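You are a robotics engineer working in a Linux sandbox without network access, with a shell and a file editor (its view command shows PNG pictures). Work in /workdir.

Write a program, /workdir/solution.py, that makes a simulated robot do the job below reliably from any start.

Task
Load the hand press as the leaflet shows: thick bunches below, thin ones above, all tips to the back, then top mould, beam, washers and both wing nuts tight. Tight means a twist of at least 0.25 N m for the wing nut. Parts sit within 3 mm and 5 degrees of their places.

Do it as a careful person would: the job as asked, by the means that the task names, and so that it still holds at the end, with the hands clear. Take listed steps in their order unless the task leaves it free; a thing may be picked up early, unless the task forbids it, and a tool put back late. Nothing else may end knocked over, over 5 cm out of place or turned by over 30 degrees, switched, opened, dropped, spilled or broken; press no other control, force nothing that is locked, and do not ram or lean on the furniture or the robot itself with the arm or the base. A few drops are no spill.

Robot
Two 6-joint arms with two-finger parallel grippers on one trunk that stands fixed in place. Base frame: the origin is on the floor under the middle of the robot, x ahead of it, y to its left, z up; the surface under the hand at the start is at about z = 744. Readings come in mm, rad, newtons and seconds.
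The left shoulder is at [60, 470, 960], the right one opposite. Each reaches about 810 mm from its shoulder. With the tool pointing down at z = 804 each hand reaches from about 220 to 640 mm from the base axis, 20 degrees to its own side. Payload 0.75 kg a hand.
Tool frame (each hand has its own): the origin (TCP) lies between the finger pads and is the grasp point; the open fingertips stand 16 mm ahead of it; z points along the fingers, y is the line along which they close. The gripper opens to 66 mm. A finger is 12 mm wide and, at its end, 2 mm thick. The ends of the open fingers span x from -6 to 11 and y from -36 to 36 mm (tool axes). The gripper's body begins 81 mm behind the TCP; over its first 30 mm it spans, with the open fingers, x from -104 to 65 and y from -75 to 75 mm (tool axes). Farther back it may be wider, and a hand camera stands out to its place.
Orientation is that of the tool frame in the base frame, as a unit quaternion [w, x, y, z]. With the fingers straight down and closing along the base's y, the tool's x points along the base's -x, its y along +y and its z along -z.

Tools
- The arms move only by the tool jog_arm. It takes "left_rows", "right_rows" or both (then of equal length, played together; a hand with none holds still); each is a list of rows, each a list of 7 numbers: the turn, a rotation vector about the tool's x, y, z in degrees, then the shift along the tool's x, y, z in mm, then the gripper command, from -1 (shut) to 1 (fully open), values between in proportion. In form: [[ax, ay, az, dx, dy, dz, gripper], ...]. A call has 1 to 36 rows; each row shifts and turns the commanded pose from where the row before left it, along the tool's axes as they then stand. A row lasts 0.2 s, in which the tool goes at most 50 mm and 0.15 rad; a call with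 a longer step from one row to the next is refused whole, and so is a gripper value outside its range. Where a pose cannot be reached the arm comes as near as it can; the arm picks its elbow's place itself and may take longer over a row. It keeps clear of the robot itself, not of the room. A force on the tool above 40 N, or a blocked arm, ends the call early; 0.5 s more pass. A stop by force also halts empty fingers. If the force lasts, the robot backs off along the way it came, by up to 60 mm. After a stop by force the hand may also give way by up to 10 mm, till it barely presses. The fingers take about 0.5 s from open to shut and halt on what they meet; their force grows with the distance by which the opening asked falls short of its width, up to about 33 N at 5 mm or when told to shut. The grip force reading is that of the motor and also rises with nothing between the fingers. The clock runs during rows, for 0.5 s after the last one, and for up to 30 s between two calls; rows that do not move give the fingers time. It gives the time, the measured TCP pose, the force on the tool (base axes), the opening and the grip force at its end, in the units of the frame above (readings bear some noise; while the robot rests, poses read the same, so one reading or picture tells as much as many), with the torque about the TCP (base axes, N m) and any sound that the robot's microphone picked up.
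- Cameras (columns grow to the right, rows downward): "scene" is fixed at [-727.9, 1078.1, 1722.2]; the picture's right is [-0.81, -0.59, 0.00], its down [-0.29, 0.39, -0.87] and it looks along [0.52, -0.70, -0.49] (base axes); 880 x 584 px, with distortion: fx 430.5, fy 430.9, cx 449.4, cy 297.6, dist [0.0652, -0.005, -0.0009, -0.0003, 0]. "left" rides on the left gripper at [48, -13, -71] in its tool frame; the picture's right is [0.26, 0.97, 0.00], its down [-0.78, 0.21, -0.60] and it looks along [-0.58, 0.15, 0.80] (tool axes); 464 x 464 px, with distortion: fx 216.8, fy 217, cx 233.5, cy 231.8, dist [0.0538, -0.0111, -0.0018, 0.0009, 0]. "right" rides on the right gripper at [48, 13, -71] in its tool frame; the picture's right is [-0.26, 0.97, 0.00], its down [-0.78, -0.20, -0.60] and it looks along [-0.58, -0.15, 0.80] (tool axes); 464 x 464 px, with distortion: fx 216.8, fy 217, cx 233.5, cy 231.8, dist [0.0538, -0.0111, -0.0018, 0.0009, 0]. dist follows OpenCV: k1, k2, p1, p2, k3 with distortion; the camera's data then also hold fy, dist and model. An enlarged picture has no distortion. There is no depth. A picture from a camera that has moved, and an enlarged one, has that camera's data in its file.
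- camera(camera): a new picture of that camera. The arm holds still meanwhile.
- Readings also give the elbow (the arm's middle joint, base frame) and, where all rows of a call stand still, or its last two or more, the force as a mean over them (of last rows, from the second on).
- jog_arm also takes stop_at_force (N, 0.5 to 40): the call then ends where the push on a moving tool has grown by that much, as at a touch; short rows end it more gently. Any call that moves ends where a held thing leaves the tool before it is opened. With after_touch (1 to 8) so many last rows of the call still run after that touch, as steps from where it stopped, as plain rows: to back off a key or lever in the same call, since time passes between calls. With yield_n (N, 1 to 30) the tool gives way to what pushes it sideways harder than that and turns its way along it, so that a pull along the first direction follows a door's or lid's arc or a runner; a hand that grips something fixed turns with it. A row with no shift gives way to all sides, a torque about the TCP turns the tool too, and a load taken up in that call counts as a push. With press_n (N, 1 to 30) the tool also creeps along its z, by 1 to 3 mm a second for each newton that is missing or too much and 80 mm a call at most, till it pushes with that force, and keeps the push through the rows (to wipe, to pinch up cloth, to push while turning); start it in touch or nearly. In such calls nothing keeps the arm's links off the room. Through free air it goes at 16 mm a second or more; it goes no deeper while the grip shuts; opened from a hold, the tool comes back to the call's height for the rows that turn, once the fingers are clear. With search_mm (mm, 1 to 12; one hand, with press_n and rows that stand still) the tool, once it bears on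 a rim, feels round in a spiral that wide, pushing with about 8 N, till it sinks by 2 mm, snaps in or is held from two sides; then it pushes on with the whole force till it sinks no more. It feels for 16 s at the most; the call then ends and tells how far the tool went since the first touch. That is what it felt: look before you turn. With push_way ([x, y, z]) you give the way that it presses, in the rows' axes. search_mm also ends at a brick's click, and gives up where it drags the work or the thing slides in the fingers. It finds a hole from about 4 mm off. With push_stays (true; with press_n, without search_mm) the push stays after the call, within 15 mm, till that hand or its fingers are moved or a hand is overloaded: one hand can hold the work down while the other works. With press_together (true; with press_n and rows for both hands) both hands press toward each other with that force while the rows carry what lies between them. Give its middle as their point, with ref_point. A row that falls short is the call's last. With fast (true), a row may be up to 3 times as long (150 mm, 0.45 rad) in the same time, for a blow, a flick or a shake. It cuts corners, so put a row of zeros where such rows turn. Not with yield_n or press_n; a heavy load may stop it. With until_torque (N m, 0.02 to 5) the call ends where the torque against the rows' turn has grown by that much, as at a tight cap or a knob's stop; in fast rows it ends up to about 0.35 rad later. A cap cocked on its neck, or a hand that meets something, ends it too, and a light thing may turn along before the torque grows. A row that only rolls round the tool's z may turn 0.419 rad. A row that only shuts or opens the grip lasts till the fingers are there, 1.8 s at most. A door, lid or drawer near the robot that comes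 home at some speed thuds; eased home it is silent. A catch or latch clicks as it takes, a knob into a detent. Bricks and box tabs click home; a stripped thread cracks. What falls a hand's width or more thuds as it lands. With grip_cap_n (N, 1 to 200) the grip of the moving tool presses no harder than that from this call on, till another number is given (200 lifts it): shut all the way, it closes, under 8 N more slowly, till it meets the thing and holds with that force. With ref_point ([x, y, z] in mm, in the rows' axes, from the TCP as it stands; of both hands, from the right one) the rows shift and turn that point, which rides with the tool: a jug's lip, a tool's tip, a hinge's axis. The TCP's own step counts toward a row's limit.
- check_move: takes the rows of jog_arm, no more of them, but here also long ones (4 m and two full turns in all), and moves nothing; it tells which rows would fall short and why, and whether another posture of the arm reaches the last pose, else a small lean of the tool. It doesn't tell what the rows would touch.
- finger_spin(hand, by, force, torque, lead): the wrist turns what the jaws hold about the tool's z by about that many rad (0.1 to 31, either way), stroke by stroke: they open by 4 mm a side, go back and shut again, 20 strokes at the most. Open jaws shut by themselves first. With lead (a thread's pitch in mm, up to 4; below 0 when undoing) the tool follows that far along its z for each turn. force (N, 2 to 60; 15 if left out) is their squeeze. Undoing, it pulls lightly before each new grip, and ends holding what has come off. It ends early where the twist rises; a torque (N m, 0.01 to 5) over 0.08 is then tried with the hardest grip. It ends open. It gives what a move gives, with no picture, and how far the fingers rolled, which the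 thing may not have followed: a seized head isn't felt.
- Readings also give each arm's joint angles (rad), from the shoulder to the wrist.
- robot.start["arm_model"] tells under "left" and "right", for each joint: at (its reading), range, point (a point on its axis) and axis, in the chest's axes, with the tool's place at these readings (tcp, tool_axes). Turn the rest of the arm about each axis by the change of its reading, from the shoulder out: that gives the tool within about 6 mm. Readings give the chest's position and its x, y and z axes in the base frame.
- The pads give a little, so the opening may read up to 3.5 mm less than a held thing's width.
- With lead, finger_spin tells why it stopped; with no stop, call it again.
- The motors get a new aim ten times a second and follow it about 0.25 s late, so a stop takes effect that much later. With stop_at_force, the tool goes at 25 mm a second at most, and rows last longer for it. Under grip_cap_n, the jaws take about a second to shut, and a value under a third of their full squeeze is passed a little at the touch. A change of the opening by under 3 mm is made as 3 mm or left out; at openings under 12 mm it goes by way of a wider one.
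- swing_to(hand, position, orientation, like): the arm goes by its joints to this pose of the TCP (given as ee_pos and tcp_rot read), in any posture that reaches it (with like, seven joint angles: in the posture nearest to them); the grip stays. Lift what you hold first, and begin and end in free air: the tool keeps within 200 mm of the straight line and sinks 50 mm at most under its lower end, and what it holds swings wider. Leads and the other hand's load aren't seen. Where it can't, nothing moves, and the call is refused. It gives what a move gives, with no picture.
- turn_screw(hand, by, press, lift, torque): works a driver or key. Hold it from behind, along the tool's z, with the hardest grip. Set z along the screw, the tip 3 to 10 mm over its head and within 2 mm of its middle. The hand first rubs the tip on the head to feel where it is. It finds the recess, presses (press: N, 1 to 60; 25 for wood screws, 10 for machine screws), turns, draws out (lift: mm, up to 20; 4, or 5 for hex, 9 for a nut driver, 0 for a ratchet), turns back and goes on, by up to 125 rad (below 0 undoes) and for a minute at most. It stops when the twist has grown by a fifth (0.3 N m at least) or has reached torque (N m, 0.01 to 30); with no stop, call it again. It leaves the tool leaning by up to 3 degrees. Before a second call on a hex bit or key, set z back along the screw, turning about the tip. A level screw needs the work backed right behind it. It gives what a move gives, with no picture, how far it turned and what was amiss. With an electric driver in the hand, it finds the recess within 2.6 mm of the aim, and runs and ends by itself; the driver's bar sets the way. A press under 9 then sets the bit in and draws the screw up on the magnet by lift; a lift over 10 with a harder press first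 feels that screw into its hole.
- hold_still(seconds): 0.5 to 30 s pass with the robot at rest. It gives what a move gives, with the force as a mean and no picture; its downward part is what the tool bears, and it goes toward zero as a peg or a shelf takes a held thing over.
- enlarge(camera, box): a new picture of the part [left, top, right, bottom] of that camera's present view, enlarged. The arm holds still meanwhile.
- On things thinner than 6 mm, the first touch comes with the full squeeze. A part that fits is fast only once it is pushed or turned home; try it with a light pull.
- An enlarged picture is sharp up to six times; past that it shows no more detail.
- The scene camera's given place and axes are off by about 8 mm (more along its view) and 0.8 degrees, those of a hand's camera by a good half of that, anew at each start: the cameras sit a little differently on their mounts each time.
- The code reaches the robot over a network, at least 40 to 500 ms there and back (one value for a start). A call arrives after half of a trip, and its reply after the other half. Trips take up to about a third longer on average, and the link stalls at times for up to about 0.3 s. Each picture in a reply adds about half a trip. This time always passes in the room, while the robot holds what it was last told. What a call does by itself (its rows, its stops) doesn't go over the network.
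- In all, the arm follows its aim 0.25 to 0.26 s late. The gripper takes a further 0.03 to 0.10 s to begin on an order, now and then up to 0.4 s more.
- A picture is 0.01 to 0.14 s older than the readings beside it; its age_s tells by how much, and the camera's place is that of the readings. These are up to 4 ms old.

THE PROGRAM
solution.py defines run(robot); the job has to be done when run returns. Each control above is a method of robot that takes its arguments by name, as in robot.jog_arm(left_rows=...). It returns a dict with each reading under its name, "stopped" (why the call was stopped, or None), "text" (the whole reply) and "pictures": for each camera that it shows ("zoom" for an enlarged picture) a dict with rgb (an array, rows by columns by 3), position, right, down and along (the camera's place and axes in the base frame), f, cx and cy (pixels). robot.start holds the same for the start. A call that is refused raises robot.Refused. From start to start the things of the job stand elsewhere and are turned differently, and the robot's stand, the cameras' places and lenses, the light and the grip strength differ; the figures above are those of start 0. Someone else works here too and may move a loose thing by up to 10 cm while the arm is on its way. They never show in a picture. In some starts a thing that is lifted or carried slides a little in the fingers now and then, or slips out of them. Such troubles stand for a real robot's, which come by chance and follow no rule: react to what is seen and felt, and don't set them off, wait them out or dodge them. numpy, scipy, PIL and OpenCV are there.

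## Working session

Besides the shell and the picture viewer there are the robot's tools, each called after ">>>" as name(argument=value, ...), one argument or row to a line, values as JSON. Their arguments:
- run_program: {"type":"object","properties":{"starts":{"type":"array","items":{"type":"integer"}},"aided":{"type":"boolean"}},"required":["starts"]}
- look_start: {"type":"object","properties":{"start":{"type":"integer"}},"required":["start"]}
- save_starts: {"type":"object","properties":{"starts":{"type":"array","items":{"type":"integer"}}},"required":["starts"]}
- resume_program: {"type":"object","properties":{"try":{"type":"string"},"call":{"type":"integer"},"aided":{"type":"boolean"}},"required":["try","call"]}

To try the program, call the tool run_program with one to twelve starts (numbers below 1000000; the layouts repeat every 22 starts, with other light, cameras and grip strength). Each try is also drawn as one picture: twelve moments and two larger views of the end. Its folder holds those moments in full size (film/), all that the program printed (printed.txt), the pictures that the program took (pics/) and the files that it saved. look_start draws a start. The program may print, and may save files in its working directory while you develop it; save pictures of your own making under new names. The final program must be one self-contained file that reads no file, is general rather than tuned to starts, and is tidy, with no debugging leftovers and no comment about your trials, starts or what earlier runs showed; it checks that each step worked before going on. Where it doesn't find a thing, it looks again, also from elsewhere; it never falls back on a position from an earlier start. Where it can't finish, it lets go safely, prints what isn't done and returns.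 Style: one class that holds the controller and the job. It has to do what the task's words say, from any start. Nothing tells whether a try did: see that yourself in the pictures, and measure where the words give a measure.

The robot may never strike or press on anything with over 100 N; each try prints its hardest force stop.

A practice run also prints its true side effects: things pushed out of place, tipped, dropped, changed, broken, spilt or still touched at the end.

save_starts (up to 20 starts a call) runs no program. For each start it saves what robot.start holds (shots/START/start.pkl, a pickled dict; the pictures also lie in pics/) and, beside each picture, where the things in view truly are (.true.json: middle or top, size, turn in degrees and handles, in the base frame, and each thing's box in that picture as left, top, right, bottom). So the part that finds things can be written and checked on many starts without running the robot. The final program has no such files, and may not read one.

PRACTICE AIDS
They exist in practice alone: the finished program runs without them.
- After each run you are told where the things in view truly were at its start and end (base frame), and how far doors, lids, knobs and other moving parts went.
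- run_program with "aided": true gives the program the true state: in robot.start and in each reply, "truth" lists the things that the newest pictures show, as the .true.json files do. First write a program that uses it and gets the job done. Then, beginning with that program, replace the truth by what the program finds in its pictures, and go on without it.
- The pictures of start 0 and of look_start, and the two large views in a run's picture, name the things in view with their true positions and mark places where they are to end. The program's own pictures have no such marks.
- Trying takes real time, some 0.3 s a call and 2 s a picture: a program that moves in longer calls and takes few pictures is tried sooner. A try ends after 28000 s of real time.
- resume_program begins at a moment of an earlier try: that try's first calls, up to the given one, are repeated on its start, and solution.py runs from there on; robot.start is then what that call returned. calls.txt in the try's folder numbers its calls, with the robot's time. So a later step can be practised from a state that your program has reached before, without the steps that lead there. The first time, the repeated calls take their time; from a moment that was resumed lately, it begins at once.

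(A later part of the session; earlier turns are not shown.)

```bash
cd /workdir/dev; cat parts/75_handle* 
```

```text
    # ------------------------------------------------------------------ handling things

    def refit(self, thing, views, poses=None, spread=None):
        """The fit of a thing at or near the pose that it is taken to have."""
        for view in views:
            self.anchor(view)
        thing.screens = self.obstacles([thing, *self.of_kind("rack", "board")])
        spread = leeway(thing.shape.loose, thing.pose) if spread is None else spread
        return self.best_fit(thing, [thing.pose] if poses is None else poses, views, spread)

    def close_up(self, hand, thing, side=Z, near=None):
        """An enlarged picture of a thing from close by."""
        self.face(hand, thing, 120, side, near)
        return self.zoom(hand, apply(thing.pose, thing.shape.skin), 14)

    def close_ups(self, hand, thing, near):
        """Pictures of a thing from close by: from two sides if it is too small to be judged from one."""
        if thing.kind in LAYERS:
            return [self.close_up(hand, thing, Z, near)]
        across = thing.pose[:3, 1] if thing.kind in BUNCHES else self.arms[hand].shoulder - thing.middle + Y
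        across = unit(np.cross(across, Z))
        across *= np.sign(across @ (self.arms[hand].shoulder - thing.middle))
        first = self.close_up(hand, thing, Z - 0.45 * across, near)
        return [first, self.close_up(hand, thing, unit(first.pose[:3, 3] - thing.middle) + 0.9 * across, near)]

    def inspect(self, hand, thing, near=None):
        """Measures a thing from close by, after seeking it if it is not where it was. Gives the views."""
        missed = []
        while len(missed) < 4:
            views, flat = self.close_ups(hand, thing, near), level(thing.pose, thing.pose[2, 3])
            if thing.kind in LAYERS and self.on_rods(thing.shape, flat):
                fit = self.refit(thing, views, [moved(flat, -fall * Z) for fall in range(0, 110, 12)], leeway(THREADED, flat))
            else:
                fit = self.refit(thing, views, [thing.pose, *(flat @ turns(Z, (0, 180) if thing.kind in BUNCHES else (0,)))])
            self.say('inspect', thing.kind, fit.share, fit.met, gap(thing.pose, fit.pose)[:3], np.sqrt(np.diag(fit.doubt))[2], np.degrees(np.arccos(np.prod([unit(v.pose[:3, 3] - thing.middle) for v in views], 0).sum().clip(-1, 1))))  #DBG
            if self.convincing(thing, fit, 0.3 * len(views)):
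                thing.pose = self.right_way_round(thing, fit.pose, views) if "mould" in thing.kind else self.grounded(thing.shape, fit.pose)
                return views
            missed.append(thing.pose[:3, 3])
            self.seek(hand, thing, missed)
        raise Trouble(f"the {thing.kind} is nowhere to be seen")

    @staticmethod
    def convincing(thing, fit, part, share=0.62):
        """Whether a fit meets that part of all a thing's edges, and that share of those in view."""
        return fit.share > share and fit.met > part * len(thing.shape.edges)

    def seek(self, hand, thing, missed):
        """Looks for a thing, first round where it was and then all over, but not where it has been missed."""
        if len(missed) == 1:
            self.face(hand, thing, 230)
            views, span = [self.look(hand)], 170 + thing.shape.size
        else:
            views, span = self.look_round(), np.inf
        if thing.kind in FLAT:
            thing.pose = self.find_flat(thing, views, self.bench_grid(5, thing.middle, span) + 12 * Z).pose
            return
        for fit in self.find_small(thing, views, self.bench_grid(2, thing.middle, span), 1):
            if fit.worth > 0.08 and all(norm(fit.pose[:3, 3] - place) > 10 for place in missed[1:]):
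                thing.pose = fit.pose
                return

    def grasp(self, thing, way, views):
        hand, hold, arm = way.hand, way.hold, self.arms[way.hand]
        arm.way, arm.grip, thing.pose = way, way.wide, way.pose
        self.travel(hand, way.over)
        view = self.look(hand)
        spread = leeway(thing.shape.loose, thing.pose) / 2
        fit = self.fit(thing, thing.pose, [view], spread)
        self.say('hover', fit.share, fit.met, gap(thing.pose, fit.pose)[:3], np.degrees(np.arcsin(self.tool(hand)[2, :2])))  #DBG
        if not self.convincing(thing, fit, 0.1, 0.52):
            raise Trouble(f"the {thing.kind} has moved")
        thing.pose = self.fit(thing, fit.pose, [*views, view], spread).pose
        grasp = slanted(thing.pose @ hold.pose, way.slant)
        way.pose = grasp @ inverse(hold.pose)
        self.settle(hand, moved(grasp, 16 * unit(Z - grasp[2, 1] * grasp[:3, 1])), 1.5, 4)
        self.settle(hand, moved(grasp, hold.sink * Z), 1.2, 1, 3)
        if hold.sink:
            self.glide(hand, grasp, 3, free=False)
        self.say('at grasp', gap(grasp, self.tool(hand)))  #DBG
        self.set_grip(hand, 0, 1, grip_cap_n=thing.shape.squeeze)
        self.say('shut', self.opening(hand), self.reading[hand + '_grasp_force'])  #DBG
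        if abs(self.opening(hand) - hold.width + 1) > 3.5:
            raise Trouble(f"the fingers missed the {thing.kind}")
        arm.held, arm.load, thing.matt = thing, thing.shape.weight, thing.kind in BUNCHES
        arm.hold = moved(inverse(hold.pose), (inverse(self.tool(hand)) @ grasp)[:3, 3] * (1, 0, 1))

    def feel_hold(self, hand):
        """Measures where a hand holds its thing, which may have slid in the fingers."""
        arm, thing = self.arms[hand], self.arms[hand].held
        views = [self.zoom(eye, apply(thing.pose, thing.shape.skin), 18) for eye in HANDS]
        if not self.still_holds(hand):
            raise Trouble(f"the {thing.kind} has slipped out")
        tool = self.tool(hand)
        fit = self.refit(thing, views, spread=lever(thing.pose[:3, 3] - tool[:3, 3]) @ leeway(thing.shape.slide, tool))
        self.say('hold', fit.share, fit.met, mm(gap(arm.hold, inverse(tool) @ fit.pose)), mm(np.sqrt(np.diag(fit.doubt))))  #DBG
        thing.pose, arm.hold = fit.pose, inverse(tool) @ fit.pose

    def lower(self, way, height, step=5.0, forward=0.0):
        """Takes a held thing to a height on its rods, and tells how far it has stayed above that."""
        arm, goal = self.arms[way.hand], level(way.pose, self.table + height)
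        self.glide(way.hand, moved(goal, -forward * self.press.pose[:3, 1]) @ inverse(arm.hold), step, free=False, rest=1)
        self.say('lower', height, mm(gap(level(way.pose, self.table), arm.held.pose)), self.reading[way.hand + '_wrist_force'])  #DBG
        return arm.held.pose[2, 3] - goal[2, 3]

    def watch(self, hand):
        """Turns the other hand's camera on a held thing, from the side that the holding hand cannot judge."""
        thing, other, across = self.arms[hand].held, OTHER[hand], self.tool(hand)[:3, 1]
        across = across * np.sign(across @ (self.arms[other].shoulder - thing.middle))
        self.face(other, thing, 170, across + (1 if thing.kind in BUNCHES else 0.6) * Z)

    def find_rods(self, way):
        """Brings the holes of a held thing over the rods and sets them lightly on the tips."""
        hand, arm, thing = way.hand, self.arms[way.hand], self.arms[way.hand].held
        top = level(way.pose, self.table + ROD_TOP)
        self.watch(hand)
        for attempt in range(10):
            self.feel_hold(hand)
            aside = rot_z(2.4 * attempt) @ X * (attempt > 3)
            self.settle(hand, moved(top, aside + 7 * Z) @ inverse(arm.hold), 3, 10, 1)
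            self.settle(hand, moved(top, aside + 3 * Z) @ inverse(arm.hold), 0.6, 1.5, 8)
            self.say('over', mm(gap(top, thing.pose)))  #DBG
            short = self.lower(way, ROD_TOP - 4, 2)
            if thing.kind == "wing nut":
                self.feel_hold(hand)
                self.say('tip', mm(gap(top, thing.pose)))  #DBG
                if thing.pose[2, 3] < top[2, 3] - 1.3:
                    return
            elif short < 2.5 or self.lower(way, ROD_TOP - 7, 2) < 3.5:
                return
            self.settle(hand, moved(top, 8 * Z) @ inverse(arm.hold), 1.5, 3)
        raise Trouble(f"the {thing.kind} does not go onto the rods")

    def slide_down(self, way):
        """Slides a held thing down the rods, and shakes it where it catches.

        A mould is drawn to the front on the way, so that it clears the bunches' blunt ends.
        """
        thing, seat = self.arms[way.hand].held, way.pose[2, 3] - self.table
        if thing.kind not in LAYERS:
            self.lower(way, seat + 6)
            return
        stages = [(ROD_STEP + 5, 0), (ROD_STEP - 8.5 + way.drop, 0), (seat + 16, 0), (seat - 2.5 + way.drop, 2.5 * ("mould" in thing.kind))]
        for height, forward in stages:
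            for attempt in range(5):
                if thing.pose[2, 3] < self.table + height + 1 or self.lower(way, height, 4, forward) < 4.5:
                    break
                self.bear(way.hand, SHAKE * (1 + attempt / 4))
                self.say('shaken')  #DBG

    def lay_in(self, way):
        """Lowers a bunch into its groove, blunt end first, and draws that end up to the groove's."""
        hand, arm = way.hand, self.arms[way.hand]
        self.watch(hand)
        self.feel_hold(hand)
        side, back = self.press.pose[:3, :2].T
        tool = moved(way.pose @ inverse(arm.hold), way.drop * Z, 0.05 * side)
        self.settle(hand, moved(tool, 3 * back + 9 * Z), 1.5, 4)
        self.settle(hand, moved(tool, 3 * back), 1.2, 1, 3)
        self.glide(hand, moved(tool, -2.5 * back), 2, free=False, rest=1)

    def put(self, way):
        hand, arm, thing = way.hand, self.arms[way.hand], self.arms[way.hand].held
        self.travel(hand, way.over)
        if not way.goal:
            self.settle(hand, moved(way.pose @ inverse(arm.hold), 8 * Z), 2, 4)
            self.settle(hand, way.pose @ inverse(arm.hold), 2, 1.2, 2)
        elif thing.kind in BUNCHES:
            self.lay_in(way)
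        elif thing.kind == "wing nut":
            self.start_nut(way)
        else:
            self.find_rods(way)
            self.slide_down(way)
        self.release(way)

    def release(self, way):
        arm = self.arms[way.hand]
        self.say('at put', way.drop, mm(gap(way.pose, arm.held.pose)), np.degrees(np.arcsin(self.tool(way.hand)[2, :2])))  #DBG
        arm.held.pose, arm.held, arm.load = way.pose, None, 0.0
        self.set_grip(way.hand, way.wide, 1, grip_cap_n=200)
        self.glide(way.hand, moved(self.tool(way.hand), (HOVER - 8 - way.drop) * Z), 12)

    def let_go(self, hand):
        """Lays back whatever a hand still holds, unless it is on the rods, and lifts the hand clear."""
        arm, thing = self.arms[hand], self.arms[hand].held
        if thing:
            caught = self.on_rods(thing.shape, thing.pose) and thing.pose[2, 3] < self.table + ROD_TOP
            if self.still_holds(hand) and not caught:
                return self.put(arm.way)
            arm.held, arm.load = None, 0.0
            if not caught:
                below = self.ground(thing.middle[None], [other for other in self.things if other is not thing])
                thing.pose = moved(thing.pose, (below - apply(thing.pose, thing.shape.skin)[:, 2].min()) * Z)
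        if arm.grip == 0:
            self.set_grip(hand, min(self.opening(hand) + 14, OPEN), 1, grip_cap_n=200)
            self.lift(hand)
```

```bash
cd /workdir/dev; cat parts/80_screw* parts/90_job* 
```

```text
    # ------------------------------------------------------------------ screwing

    def easy_steps(self, hand, q, obstacles, opening):
        """Which steps of a joint path are smooth, well within reach and clear of everything."""
        easy = (self.strain(hand, q) < 4) & (q[:, 2] > 0.68)
        easy[easy] = [self.arm_room(hand, k, opening, obstacles) > 1 for k in q[easy]]
        return easy[1:] & easy[:-1] & smooth(q)

    def swing_nut(self, way, height, angle):
        """Turns a held nut about its rod by an angle, or as far as the arm easily can."""
        hand, arm, angles = way.hand, self.arms[way.hand], np.arange(0, angle, 0.05 * np.sign(angle))
        pose = level(way.pose, self.table + height)
        q = self.solve_all(hand, pose @ turns(Z, np.degrees(angles)) @ inverse(arm.hold), arm.q[4])
        easy = self.easy_steps(hand, q, self.obstacles([arm.held]), way.wide)
        easy[:easy.argmax()] = angle < 0
        if count := leading(easy & smooth(q)):
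            self.follow({hand: list(q[:count + 1])}, free=angle > 0)
            way.pose = way.pose @ frame(rotation=rot_z(angles[count]))
        self.say('swing', angles[count], mm(gap(way.pose, arm.held.pose)), self.reading[hand + '_wrist_force'], self.opening(hand))  #DBG

    def start_nut(self, way):
        """Sets a held nut on the tip of its rod and turns it till the thread takes it."""
        self.settle(way.hand, level(way.pose, self.table + ROD_TOP + 11) @ inverse(self.arms[way.hand].hold), 3, 3)
        self.swing_nut(way, ROD_TOP + 11, 1.0)
        self.find_rods(way)
        self.park(OTHER[way.hand])
        self.swing_nut(way, ROD_TOP - 4.5, -2.0)

    def sweeps(self, nut):
        """All clockwise sweeps that a hand can make round a nut, leaning at each step as suits the arm."""
        obstacles, sweeps, ring = self.obstacles([nut]), [], np.array(turns(Z, np.arange(360, -1, -4)))
        seat, poses = np.r_[nut.pose[:2, 3], self.table + NUT_SEAT], np.array([ring @ hold.pose for hold in NUT_GRIPS])
        for hand, flex in product(HANDS, (1, -1)):
            low, high = ([self.solve_all(hand, frame(seat + up * Z) @ row, flex) for row in poses] for up in (0, HOVER))
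            best = (np.argmin([self.strain(hand, a) + self.strain(hand, b) + 3 * hold.cost
                               for a, b, hold in zip(low, high, NUT_GRIPS)], 0), np.arange(len(ring)))
            easy = np.tile(self.easy_steps(hand, np.array(low)[best], obstacles, OPEN) & smooth(np.array(high)[best]), 2)
            sweeps += [Record(hand=hand, flex=flex, yaws=np.radians(-4 * run), poses=poses[best][run % (len(ring) - 1)])
                       for run in np.split(np.arange(len(easy)), np.flatnonzero(~easy) + 1)[1:]
                       if len(run) > 5 and run[0] < len(ring)]
        if not sweeps:
            raise Trouble("no hand can turn the wing nut")
        return sweeps

    def best_stroke(self, nut, most):
        """The sweep, and the step in it, that give the longest turn.

        Wings that lag behind the fingers bear on them. Near the seat only that part of a turn counts.
        """
        options, (play, most_lag) = [], (1, 1.35) if self.slack(nut) < 0.3 else (0.2, 1.7)
        for sweep in nut.sweeps:
            lag = wrap(heading(nut.pose[:3, 0]) - sweep.yaws - 0.7, np.pi) + 0.7
            worth = ((np.minimum(sweep.yaws - sweep.yaws[-1], most) - play * np.maximum(0.6 - lag, 0) + 0.2 - 0.1 * lag ** 2)
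                     * ((lag > -0.3) & (lag < most_lag)) / (1 + 0.6 * self.parked(sweep.hand)))
            for tried, yaw in nut.vain:
                worth[(np.abs(sweep.yaws - yaw) < 0.15) & (tried is sweep)] /= 3
            options.append((worth.max(), sweep, worth.argmax()))
        return max(options, key=lambda option: option[0])[1:]

    @staticmethod
    def wind(nut, angle):
        nut.pose = moved(nut.pose, LEAD * angle * Z, angle * Z)

    def read_nut(self, hand, nut):
        """Measures how far a nut has turned on its rod. Gives the height at which it is seen."""
        view = self.zoom(hand, apply(nut.pose, nut.shape.skin), 14)
        spread = leeway((0.4, 0.4, 2, 0.005, 0.005, 0.15))
        fit = self.refit(nut, [view], spread=spread)
        if fit.share < 0.75:
            fit = self.refit(nut, [view], nut.pose @ turns(Z, range(0, 180, 15)), spread)
        self.say('nut', fit.share, fit.met, mm(gap(nut.pose, fit.pose)), fit.pose[2, 3] - self.table)  #DBG
        if not self.convincing(nut, fit, 0.15):
            raise Trouble("the wing nut is not on its rod")
        self.wind(nut, wrap(gap(nut.pose, level(fit.pose, 0))[5], np.pi))
        return fit.pose[2, 3]

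    def gauge(self, nut):
        """Measures from the side how high a nut stands."""
        hand = self.nearer_hand(nut.middle)
        self.park(OTHER[hand])
        self.face(hand, nut, 120, unit(self.arms[hand].shoulder - nut.middle) + 0.1 * Z)
        nut.pose[2, 3] = self.read_nut(hand, nut)

    def slack(self, nut):
        """How far a nut stands above its seat."""
        return nut.pose[2, 3] - self.table - NUT_SEAT

    def twist(self, hand, nut, tools):
        """Turns a gripped nut clockwise, in short steps near its seat, and tells whether it has got tight."""
        arm, stops = self.arms[hand], 0
        q = self.solve_all(hand, tools, arm.q[4])
        q = list(q[:leading(smooth([arm.q, *q]))])
        while q and stops < 3:
            count, facing = int(np.clip((self.slack(nut) - 0.4) / LEAD / 0.07, 2, 34)), heading(self.tool(hand)[:3, 1])
            try:
                self.follow({hand: q[:count]}, free=False, rest=1, until_torque=1.5)
            except Trouble:
                count, stops = 2 + np.argmin(norm(q - arm.q)), stops + 1
            self.say('  tw', self.slack(nut), self.reading[hand + "_ft_torque"][2], self.opening(hand), arm.q[2], (self.tool(hand)[:3, 3] - self.tool_at(hand, q[:count][-1])[:3, 3]).round(), self.reading[hand + '_wrist_force'])  #DBG
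            q = q[count:]
            self.wind(nut, wrap(heading(self.tool(hand)[:3, 1]) - facing))
            if self.reading[hand + "_ft_torque"][2] > TIGHT:
                return True
        return False

    def stroke(self, nut, most):
        """Grips a nut, turns it by at most an angle and lets go. Tells whether it is tight."""
        (sweep, first), before = self.best_stroke(nut, most), self.slack(nut)
        hand, angles = sweep.hand, sweep.yaws[first] - sweep.yaws
        tools = np.array([frame(nut.pose[:3, 3] - LEAD * angle * Z) @ pose
                          for angle, pose in zip(angles, sweep.poses) if 0 <= angle <= most])
        self.park(OTHER[hand])
        self.arms[hand].grip = OPEN
        self.travel(hand, self.solve(hand, moved(tools[0], (HOVER - before) * Z), sweep.flex))
        self.settle(hand, tools[0], 2, 1.5, 4)
        self.set_grip(hand, 0, 1, grip_cap_n=200 if before < 0.7 else 14)
        lag = np.degrees(wrap(heading(nut.pose[:3, 0]) - sweep.yaws[first] - 0.7, np.pi) + 0.7).round()  #DBG
        o = self.opening(hand)  #DBG
        tight = self.twist(hand, nut, frame(-Z) @ tools)
        self.set_grip(hand, OPEN, 1, grip_cap_n=200)
        self.lift(hand)
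        self.read_nut(hand, nut)
        self.say('stroke', hand, sweep.flex, 'lag', lag, np.degrees(np.arccos(-tools[[0, len(tools) // 2, -1], 2, 2])).round(), 4 * len(tools) - 4, o, round(np.degrees((before - self.slack(nut)) / LEAD)), self.slack(nut), tight)  #DBG
        if before - self.slack(nut) < 0.2 * LEAD:
            nut.vain.append((sweep, sweep.yaws[first]))
        return tight

    def screw(self, nut, slack):
        """Runs a nut down till it stands that far above its seat or is tight. Tells whether it is tight."""
        nut.sweeps, nut.vain, gauged = self.sweeps(nut), [], ROD_TOP
        for _ in range(120):
            if self.slack(nut) < gauged - max(1, 0.6 * gauged):
                self.gauge(nut)
                gauged = self.slack(nut)
                self.say('GAUGE', gauged)  #DBG
            if self.slack(nut) < slack + 0.1:
                break
            if self.stroke(nut, (self.slack(nut) - slack) / LEAD):
                return True
        return False

    # ------------------------------------------------------------------ the job

    def advance(self, thing, goal):
        """Makes one move that brings a thing towards a pose, and tells whether it has got there."""
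        move = self.plan(thing, goal)
        hand, near = (move.pick.hand, move.pick.over) if move else (self.nearer_hand(thing.middle), None)
        self.park(OTHER[hand])
        views = self.inspect(hand, thing, near)
        threaded = self.threaded(thing)
        if threaded and thing.kind not in LAYERS:
            return True
        if not (move := self.plan(thing, goal)):
            raise Trouble(f"no hand can bring the {thing.kind} to its place")
        self.say('plan', move.pick.hand, move.cost, move.put.goal, move.pick.hold.pose[:3, 3], show(thing.pose))  #DBG
        way = move.pick
        self.park(OTHER[way.hand])
        self.grasp(thing, way, views)
        if threaded:
            way.pose = level(thing.pose, goal[2, 3])
            self.watch(way.hand)
            self.slide_down(way)
            self.release(way)
            return True
        self.glide(way.hand, moved(self.tool(way.hand), way.rise * Z), 8)
        self.put(move.put)
        return move.put.goal

    def check_seat(self, thing):
        """Makes sure with both cameras that a thing which has been let go sits where it was meant to."""
        shape, meant = thing.shape, thing.pose
        views = [self.zoom(hand, apply(meant, shape.skin), 14) for hand in HANDS]
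        fit = self.refit(thing, views, spread=leeway(THREADED if thing.kind in LAYERS else shape.loose, meant))
        miss = apply(fit.pose, shape.skin) - apply(meant, shape.skin)
        self.say('SEAT', thing.kind, fit.share, fit.met, miss[:, 2].max(), mm(gap(meant, fit.pose) @ leeway(1, self.press.pose)))  #DBG
        if not self.convincing(thing, fit, 0.2, 0.52) or max(miss[:, 2].max(), norm(miss.mean(0)[:2])) > TOLERANCE:
            thing.pose = fit.pose
            raise Trouble(f"the {thing.kind} is not in its place")
        if thing.kind not in BUNCHES:
            thing.pose = level(fit.pose, meant[2, 3])

    def next_thing(self, kind):
        """The topmost thing of a kind that is still to be loaded. Looks round if none is known."""
        loose = [thing for thing in self.of_kind(kind) if not thing.done]
        if not loose:
            fits = self.find_small(Thing(kind, None), self.look_round(), self.bench_grid(2), 1)
            if not fits:
                raise Trouble(f"a {kind} is nowhere to be seen")
            loose = [Thing(kind, fits[0].pose)]
            self.things += loose
        return max(loose, key=lambda thing: thing.middle[2])

    def load(self, thing, goal):
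        """Brings a thing to its place in the press."""
        if not any(self.advance(thing, goal) for _ in range(5)):
            raise Trouble(f"the {thing.kind} does not get to its place")
        if thing.kind == "wing nut":
            self.screw(thing, 0.6)
        else:
            self.check_seat(thing)
        thing.done = True

    def tighten(self, nut):
        if not self.screw(nut, -1.5):
            raise Trouble("a wing nut does not get tight")

    def withdraw(self):
        for hand in HANDS:
            self.park(hand)

    def insist(self, step, *arguments):
        """Does a step with free hands, and does it anew where it goes wrong."""
        for attempts_left in range(PATIENCE, -1, -1):
            try:
                for hand in HANDS:
                    self.let_go(hand)
                return step(*arguments)
            except Trouble as trouble:
                self.say('TROUBLE', trouble)  #DBG
                if not attempts_left:
                    raise trouble

    def run(self):
        """Does the leaflet's steps in their order, or as many of them as it can."""
        to_do = [(kind, frame((x, 0, height))) for kind, places, height in STEPS for x in places]
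        to_do = to_do[max(0, sum(t.done for t in self.things) - 1):]  #DBG
        try:
            self.things or (  #DBG
            self.take_stock(self.insist(self.look_round))
            , self.mark('0'))  #DBG
            while to_do:
                kind, place = to_do[0]
                self.insist(self.load, self.insist(self.next_thing, kind), self.press.pose @ place)
                to_do.pop(0)
                self.mark(str(19 - len(to_do)))  #DBG
            first, second = self.of_kind("wing nut")
            for nut in (first, second, first):
                self.insist(self.tighten, nut)
            print("The press is loaded and both wing nuts are tight.")
        except Trouble as trouble:
            undone = [f"loading a {kind}" for kind, _ in to_do] + ["tightening the wing nuts"]
            print(f"Stopped: {trouble}. Not done: {', '.join(undone)}.")
        try:
            self.insist(self.withdraw)
        except Trouble as trouble:
            print(f"The hands are not clear: {trouble}.")


def run(robot):
    PressLoader(robot).run()
```

```bash
cd /workdir/dev; sed -n 150,196p parts/07_shapes*; cat parts/45_find*
```

```text
    profile = np.array([(-65, 1), (34, 1), (42, 0.92), (50, 0.75), (58, 0.5), (65, 0.2)]) * (1, radius)
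    edges = np.vstack([flanks(0, heights, np.interp(heights, *zip(*profile))),
                       circle(0, -radius, -65, -100, 24), circle(0, 0.2 * radius, 65, 10, 8)])
    holds = [hold for y in (0, -17, 17, -34, 34, 43, -50)
             for hold in pinches((90, -90), -4.5, (-1, 1), 2 * radius, 2 * radius + 8, (0, y), abs(y / 17) ** 3)]
    holds += pinches((90, -90), -1.5, (-1, 1), 2 * radius, 2 * radius + 8, cost=60, sink=2)
    return shape([edges @ block_diag(*[laid.T] * 3, 1)], placed([lathe(0, profile)], frame(rotation=laid)),
                 5, holds, turns(Y, np.arange(0, 360, 10)), radius=radius, weight=0.2, squeeze=5, drop=10, matt=True, lies_on=("rack", "board", "press", "middle mould"), colour=colour, tint=tint, spot=(radius, 63),
                 rests=[moved(turn, radius * Z) for turn in turns(Z, (0, 180))], loose=(4, 4, 3, 0.07, 0.07, 0.06))


MAT, PALE, ORANGE = (75, 73, 71), (230, 218, 180), (220, 175, 125)
BROWN, RED, GREEN, WHITE = (130, 88, 68), (175, 60, 58), (58, 90, 72), (215, 212, 208)
WING = [(9, 2), (16, 4.2), (25, 14.5), (24.8, 20), (21.5, 24), (15.5, 23.3), (8, 12)]
LYING = frame((0, 12, 10.5), rot_x(1.93))

NUT_GRIPS = pinches([0], 2, (10, 20), 19, OPEN, most=70, step=2)

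SHAPES = {
    "leaflet": shape(
        [rectangle(0, 218, 155, 0, 1) @ block_diag(*[rot_x(-np.pi / 3)] * 3, 1) + np.r_[0, 17.5, 134, [0] * 7]],
        [solid([[x, y, z] for x in (-218, 218) for y, z in ((-60, 0), (95, 270), (160, 0))])], 40,
        patches=[(0, 218, 60, WHITE)]),
    "rack": shape([rectangle(0, 109, 70, 8, 8)],
                  [box(0, 109, 70, 8), *(block((-106, y - 4, 0), (106, y + 4, 15)) for y in (-34, 34))], 20,
                  patches=[(0, 109, 70, PALE)]),
    "board": shape([rectangle(0, 125, 30, 8, 8)], [box(0, 125, 30, 8)], 20, patches=[(0, 125, 30, PALE)]),
    "press": shape(
        [rectangle(0, 111, 75, 36, 24), grooves(10.75, 36),
         *(flanks(x, np.arange(40, 101, 5), 5) for x in ROD_X), *(circle(x, 4, ROD_TOP, 3, 20) for x in ROD_X)],
        [box(0, 162, 85, 12), box(0, 111, 75, 36), *(lathe(x, [(0, 5), (ROD_TOP - 3, 5), (ROD_TOP, 4)]) for x in ROD_X)],
        patches=[(0, 162, 85, GREEN), (0, 111, 75, PALE)]),
    "middle mould": shape(
        [eared_board(172, 26), holes(26), grooves(8.7, 26)], [box(0, 111, 75, 26), box(0, 172, 20, 26)],
        holds=[hold for x in (0, -35, 35) for hold in pinches((90, -90), 21, (22, 26), 17.2, 32, (x, 0), abs(x), 7)], patches=[(0, 172, 20, ORANGE), (0, 111, 75, ORANGE)], holes=ROD_X, weight=4.7, squeeze=200),
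    "top mould": shape(
        [eared_board(150, 18), holes(18), *(rectangle(x, 12.7, 67.5, 34, 16) for x in RIB_X)],
        [box(0, 111, 75, 18), box(0, 150, 20, 18), *(box(x, 12.7, 67.5, 34) for x in RIB_X)],
        holds=[hold for x, y in ((0, 0), (0, -25), (0, 25), (-85, 0), (85, 0))
               for hold in pinches((90, -90), 21, (21, 34), 25.5, 42, (x, y), abs(x) / 4 + abs(y) / 8)], patches=[(0, 150, 20, PALE), (0, 111, 75, PALE), *((x, 12.7, 67.5, BROWN) for x in RIB_X)],
        holes=ROD_X, weight=4.7, squeeze=200),
    "beam": shape(
        [rectangle(0, 150, 19, 20, 20), holes(20)], [box(0, 150, 19, 20)],
        holds=[hold for x in range(-120, 121, 10) for hold in pinches([0], 5, (0, 20), 38, 54, (x, 0), abs(x) / 25 + (x / 85) ** 10)], drop=6,
        twins=turns(Z, (0, 180)), patches=[(0, 150, 19, RED)], holes=ROD_X, weight=1.5, squeeze=200),
    "washer": shape(
        [circle(0, 15, 2.5, 2.5, 32), circle(0, -5.3, 2.5, 2.5, 16)], [lathe(0, [(0, 15), (2.5, 15)], 16)], 4,

    # ------------------------------------------------------------------ finding things

    def top_view(self, views, places):
        """The colours of a grid of places in the views that are nearest to them."""
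        tones, weights = 1e-6 * tone(MAT), 1e-6
        for view in views:
            pixels = self.project(view, places)
            weight = (sample(view.free, pixels, cv2.INTER_NEAREST)
                      * (300 / norm(places - view.pose[:3, 3])) ** 10)[..., None]
            tones, weights = tones + weight * tone(sample(view.rgb, pixels)), weights + weight
        return np.float32(np.exp(tones / weights) - 8)

    @staticmethod
    def match_patches(shape, places, colours, foot):
        """The pose at which a flat thing's coloured patches best match a top view."""
        step = places[0, 1, 0] - places[0, 0, 0]
        reach = int((np.hypot(*shape.patches[0][1:3]) + 20) / step)
        window = step * grid((-reach,) * 2, (reach + 1,) * 2, 1, 0)[..., :2]
        grey = colours.mean(2, keepdims=True)
        padded = cv2.copyMakeBorder(colours - 0.6 * grey, *[reach] * 4, cv2.BORDER_REPLICATE)
        padded += np.random.default_rng(0).normal(0, 4, padded.shape).astype(np.float32)
        found, upright = [], shape is SHAPES["leaflet"]
        for yaw in np.radians(np.arange(-120, -56, 4) if upright else np.arange(-180, 0, 4)):
            local = window @ rot_z(yaw)[:2, :2]
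            model, mask = np.full((*window.shape[:2], 3), MAT, np.float32), np.zeros(window.shape[:2], bool)
            for x, half_x, half_y, colour in shape.patches:
                outside = (np.abs(local - (x, 0)) - (half_x, half_y)).max(2)
                model += np.clip(0.5 - outside / step, 0, 1)[..., None] * (colour - model)
                mask |= outside < 16
            if upright:
                mask &= local[..., 1] < 0
            model -= 0.6 * model.mean(2, keepdims=True)
            scores = cv2.matchTemplate(padded, model, cv2.TM_CCOEFF_NORMED, mask=mask.astype(np.uint8))
            _, score, _, (column, row) = cv2.minMaxLoc(scores)
            found.append((score, frame([*places[row, column, :2], foot], rot_z(yaw))))
        return max(found, key=lambda f: f[0])[1]

    def ground(self, places, things, margin=0):
        """The height of the table, or of the highest of these things, at each place."""
        heights = np.full(places.shape[:-1], self.table)
        for thing in things:
            flat = inverse(level(thing.pose, 0))
            local = apply(flat, places)[..., :2]
            for body in placed(thing.shape.solids, flat @ thing.pose):
                low, high = body.corners.min(0), body.corners.max(0)
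                under = np.all((local > low[:2] - margin) & (local < high[:2] + margin), -1)
                heights[under] = np.maximum(heights[under], high[2])
        return heights

    def grounded(self, shape, pose):
        """The pose, raised out of the table if it has been measured too low."""
        return moved(pose, max(self.table - np.percentile(apply(pose, shape.skin)[:, 2], 5), 0) * Z)

    def of_kind(self, *kinds):
        return [thing for thing in self.things if thing.kind in kinds]

    def on_bench(self, places, margin=0):
        """Which places lie over the bench to which the press is bolted."""
        return np.all(np.abs(apply(inverse(self.press.pose), places)[..., :2]) + margin < BENCH, -1)

    def bench_grid(self, step, middle=np.zeros(3), span=np.inf):
        """A grid just over the bench, or over its part round a place."""
        corners = apply(self.press.pose, box(0, *BENCH, 1).corners)
        return grid(np.maximum(corners.min(0) - 30, middle - span), np.minimum(corners.max(0) + 30, middle + span),
                    step, self.table + 10)

    def find_flat(self, thing, views, places):
        """Finds a large flat thing in a top view from which the known ones are painted out."""
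        others = [other for other in self.of_kind(*FLAT) if other is not thing]
        colours = self.top_view(views, places)
        colours[self.ground(places, others, 4) > self.table] = MAT
        pose = self.match_patches(thing.shape, places, colours, self.table)
        return self.best_fit(thing, [pose], views, leeway(ROUGH), 20)

    @staticmethod
    def spots(shape, places, colours, open_, count):
        """The level poses at which a top view best shows a blot of a small thing's size and tint."""
        step, (radius, half) = places[0, 1, 0] - places[0, 0, 0], shape.spot
        reach, tint = int((half + 10) / step), tone(colours) @ np.float32(shape.tint)
        window = step * grid((-reach,) * 2, (reach + 1,) * 2, 1, 0)[..., :2]
        yaws, scores = np.radians(np.arange(0, 180, 5 if half > radius else 180)), []
        for yaw in yaws:
            local = window @ rot_z(yaw)[:2, :2]
            outside = norm(np.maximum(np.abs(local) - (0, half - radius), 0)) - radius
            quarters = [np.all(local * signs >= 0, 2) for signs in product((1, -1), repeat=2)]
            parts = [(quarter & (outside < -1), quarter & (outside > 1) & (outside < 8)) for quarter in quarters]
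            contrasts = [cv2.filter2D(tint, -1, inner / inner.sum() - ring / ring.sum()) for inner, ring in parts]
            scores.append((np.mean(contrasts, 0) + np.min(contrasts, 0)) / 2)
        best, turn, found = np.max(scores, 0) * open_, yaws[np.argmax(scores, 0)], []
        while len(found) < count and best.max() > 0.15:
            cell = np.unravel_index(best.argmax(), best.shape)
            pose = frame(places[cell], rot_z(turn[cell]))
            found.append((best[cell], pose))
            best[np.all(np.abs(apply(inverse(pose), places)[..., :2]) < (1.7 * radius, half + 10), 2)] = 0
        return found

    def nearest_views(self, views, place, count=5):
        """The views that show a place largest."""
        showing = [view for view in views
                   if sample(view.free, self.project(view, [[place]]), cv2.INTER_NEAREST).any()]
        return sorted(showing, key=lambda view: norm(view.pose[:3, 3] - place) / view.focal[0])[:count]

    def likeness(self, thing, pose, views):
        """How well, from 0 to 1, the colour that views show at a pose suits a thing."""
        points = apply(pose, 0.8 * thing.shape.skin + 0.2 * thing.shape.middle)
        pixels = [self.project(view, [points]) for view in views]
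        colours = [sample(view.rgb, at)[sample(view.free, at) > 0] for view, at in zip(views, pixels)]
        return alike(tone(np.vstack([*colours, MAT])).mean(0), thing.shape)

    def find_small(self, thing, views, places, count):
        """Fits of a small thing to its likeliest spots that no other thing takes up, the best first."""
        shape, fits, others = thing.shape, [], [other for other in self.things if other is not thing]
        below = [other for other in others if other.kind in shape.lies_on]
        beside = [other for other in others if other not in below]
        places = np.dstack([places[..., :2], self.ground(places, below, -6) + 9])
        colours = self.top_view(views, places)
        open_ = (self.on_bench(places) * (self.ground(places, beside, shape.spot[0] - 4) == self.table)
                 * cv2.dilate(alike(tone(colours), shape), np.ones((9, 9))))
        thing.screens = self.obstacles([thing, *self.of_kind("rack", "board")])
        for score, spot in self.spots(shape, places, colours, open_, count + 12):
            near, heights = self.nearest_views(views, spot[:3, 3]), self.ground(apply(spot, shape.skin), below)
            if not near or sum(fit.worth > min(0.24, 0.25 * score) for fit in fits) >= count:
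                continue
            spot = level(spot, np.minimum(heights, np.median(heights) + 12).mean())
            fit = self.best_fit(thing, spot @ shape.rests, near, leeway(shape.loose, spot))
            fit.worth = (score * fit.share * self.likeness(thing, fit.pose, near)
                         * fit.met / len(shape.edges) / len(near))
            fit.pose = self.grounded(shape, fit.pose)
            fits = self.distinct(thing, sorted([*fits, fit], key=lambda fit: -fit.worth))
        return fits

    def distinct(self, thing, fits):
        """The fits that are neither another known thing nor the same as an earlier fit."""
        taken, kept = [other.middle for other in self.of_kind(*SMALL) if other is not thing], []
        for fit in fits:
            if all(distance(thing.shape.solids[0], apply(inverse(fit.pose), place))[0] > 3 for place in taken):
                taken.append(apply(fit.pose, thing.shape.middle))
                kept.append(fit)
        return kept
```

```bash
cd /workdir/dev; cat p1.py off.py ed.py build.py t16.py; cat tr w1 | head -60
```

```text
from off import *
from multiprocessing import Pool
cv2.setNumThreads(1)
def one(s):
    d,V,L=cal(s); out='%2d'%s; t0=time.time()
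    for kind,xs,z in STEPS:
        out+=' |'
        for x,th in zip(xs,d.of_kind(kind)):
            goal=d.press.pose@frame((x,0,z)); o=''
            for _ in range(4):
                if KIND and kind not in KIND: break
                m=d.plan(th,goal)
                if not m: o+='XXX'; break
                if m.pick.slant: o+='S%.1f(%d,y%d)'%(m.pick.slant,m.cost,m.pick.hold.pose[1,3])
                if not o: o='%d'%m.cost
                o+=m.pick.hand[0]; th.pose=m.put.pose; o+='_'*int(kind=='thick bunch' and th.pose[2,3]<d.table+15)
                if kind=='wing nut' and th.pose[2,2]>.5: th.pose=level(th.pose,d.table)
                if m.put.goal: break
            th.pose=goal; th.done=True; out+=' '+o if o else ''
    print(out,'%.0fs'%(time.time()-t0),flush=True)
KIND=os.environ.get('K')
with Pool(2) as p: p.map(one,list(map(int,sys.argv[1:])) or S20,1)
"""offline helpers: from off import *"""
import os; os.environ['OPENBLAS_NUM_THREADS']='1'
import build, sys, glob, json, types
open('/tmp/sol_%d.py'%os.getpid(),'w').write(build.source()); exec(compile(build.source(),'/tmp/sol_%d.py'%os.getpid(),'exec'))
import pickle, time
from plot import *
np.set_printoptions(precision=2,suppress=True,linewidth=200)
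def load(run):
    L=pickle.load(open(f'/workdir/runs/{run}/log.pkl','rb'))
    L['views']=[Record(**dict({'blockers':[],**v},rgb=cv2.imdecode(v['rgb'],1))) for v in L['views']]; return L
def fresh(start): return PressLoader(Record(start=start))
def restore(L,name):
    d=PressLoader.__new__(PressLoader); d.__dict__.update(pickle.loads(L['marks'][name])); unpack(d); return d
S12=[0,1,2,3,4,5,6,8,11,12,14,17]
S20=list(range(20))
def survey(s): return load(('006' if s in S12 else '017')+f'_start{s}')
def cal(s):
    L=survey(s); d=fresh(L['start']); V,D=pickle.load(open(f'/tmp/cal{s}.pkl','rb')); d.__dict__.update(D); unpack(d)
    for h in HANDS: d.arms[h].limits=fresh(L['start']).arms[h].limits
    for t in d.of_kind(*SMALL): t.pose=d.grounded(t.shape,t.pose)
    return d,[d.prepare(v) for v in V],L

def overlay(d,v,items,scale=1.0):
    im=cv2.resize(v.rgb[...,::-1],None,fx=scale,fy=scale,interpolation=cv2.INTER_CUBIC if scale>1 else cv2.INTER_AREA)
    for th,pose in items:
        _,U,N=d.shown_edges(v,th,pose)
        for u in U: cv2.circle(im,tuple(np.round(((u+.5)*scale-.5)*8).astype(int)),6,(255,255,0),-1,cv2.LINE_AA,3)
    return im
def mm(g): return (g * np.repeat([1, 1000], 3)).round(1)
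PressLoader.say=lambda s,*a:None
def show(T): return np.r_[T[:3,3],np.degrees(heading(T[:3,0])),T[:2,2]*1000]

def pack(D):
    T = D['things']; ix = lambda v: ('#', T.index(v)) if isinstance(v, Thing) else v
    D = {k: ix(v) for k, v in D.items()}; D['things'] = [{k: ix(v) for k, v in vars(t).items() if k not in ('shape', 'screens')} for t in T]
    D['arms'] = {h: Record(**{k: ix(v) for k, v in vars(a).items()}) for h, a in D['arms'].items()}; return D
def unpack(s):
    T = [Thing(t['kind'], t['pose']) for t in s.things]
    for t, u in zip(T, s.things): t.__dict__.update(u)
    s.things = T
    for o in [s, *T, *s.arms.values()]:
        for k, v in list(vars(o).items()):
            if isinstance(v, tuple) and len(v) == 2 and isinstance(v[0], str) and v[0] == '#': setattr(o, k, T[v[1]])
def truth(d,L):
    """true things, shifted into our frame by the big parts"""
    T=L['start']['truth']; names={'middle mould':'middle mould','top mould':'top mould','beam':'press beam'}
    A=np.array([[t for t in T if t['name']==names[th.kind]][0]['centre'][:2] for th in d.things if th.kind in names]); B=np.array([th.pose[:2,3] for th in d.things if th.kind in names])
    return [dict(t,centre=np.array(t['centre'])+np.r_[(B-A).mean(0),0]) for t in T]
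def scene(L,n):
    """the loader with things as at picture n, and that view"""
    d=restore(L,list(L['marks'])[0]); v=[v for v in L['views'] if v.n==n][0]; v=Record(**vars(v)); d.prepare(v)
    for t,(k,p) in zip(d.things,v.things):
        t.pose=p; t.done=k=='press' or (k in LAYERS and d.on_rods(t.shape,p) and abs(p[2,3]-d.table-[z for kk,_,z in STEPS if kk==k][0])<.01)
    e=[e for e in L['log'] if e['n']==n][0]; d.reading=e['r']
    for h in HANDS: d.arms[h].q=e['q'][h]
    return d,v
def sub(f,a,b,n=1):
    p='/workdir/dev/'+(f if f.endswith('.py') else __import__('glob').glob('parts/'+f+'*',root_dir='/workdir/dev')[0]); s=open(p).read()
    assert s.count(a)>=1 and (n==0 or s.count(a)==n),(f,a[:60],s.count(a)); open(p,'w').write(s.replace(a,b))
def method(f,name,new):
    """replace a method (or top-level function) by new text"""
    import re,glob
    p=glob.glob('/workdir/dev/parts/'+f+'*')[0]; s=open(p).read()
    m=re.search(r'^( *)(@\w+\n *)?def %s\(.*?(?=^\n+\1\S|^\n+\S|\Z)'%name,s,re.S|re.M); assert m,name
    open(p,'w').write(s[:m.start()]+(new.strip('\n')+'\n' if new else '')+s[m.end()+(0 if new else 1):])
import sys,glob,pickle,zlib,base64
def source(): return ''.join(open(f).read() for f in sorted(glob.glob('/workdir/dev/parts/*.py')))
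if __name__=='__main__':
    s=source()
    if len(sys.argv)>1:
        s+=open('/workdir/dev/dbg.py').read()+'\nSTATE=None\n'
        if len(sys.argv)>2:
            m=pickle.load(open(f'/workdir/runs/{sys.argv[2]}/log.pkl','rb'))['marks'][sys.argv[3]]
            s+='STATE=%r\n'%base64.b64encode(zlib.compress(m)); print('resume at call',pickle.loads(m)['ncall'])
        s+=open(sys.argv[1]).read()
    compile(s,'solution.py','exec'); open('/workdir/solution.py','w').write(s)
LAST=99
def run(robot): session(robot,Dbg.run)
#!/bin/bash
# tr run : troubles in brief (first N)
/workdir/dev/lg $1 "^\[" | awk '/MARK/{m=$3} /inspect/{k=$3 $4} /TROUBLE/{t=$0; sub(/.*TROUBLE /,"",t); sub(/stopped in row /,"r",t); sub(/ \(.*hand\): /," ",t); sub(/the held thing left the tool/,"SLIP",t); printf "%s %s after %s: %s; ", $1, substr(k,1,7), last, t; if(++n>='${N:-8}') exit} !/STOPPED|TROUBLE/{last=$2} END{print ""}'
#!/bin/bash
/workdir/dev/py w1.py "$@" | sed -E 's/ +/ /g; s/\[ /[/g; s/ \]/]/g; s/\. / /g; s/\.\]/]/g; s/-0 /0 /g; s/ 0\./ ./g; s/-0\./-./g'
```

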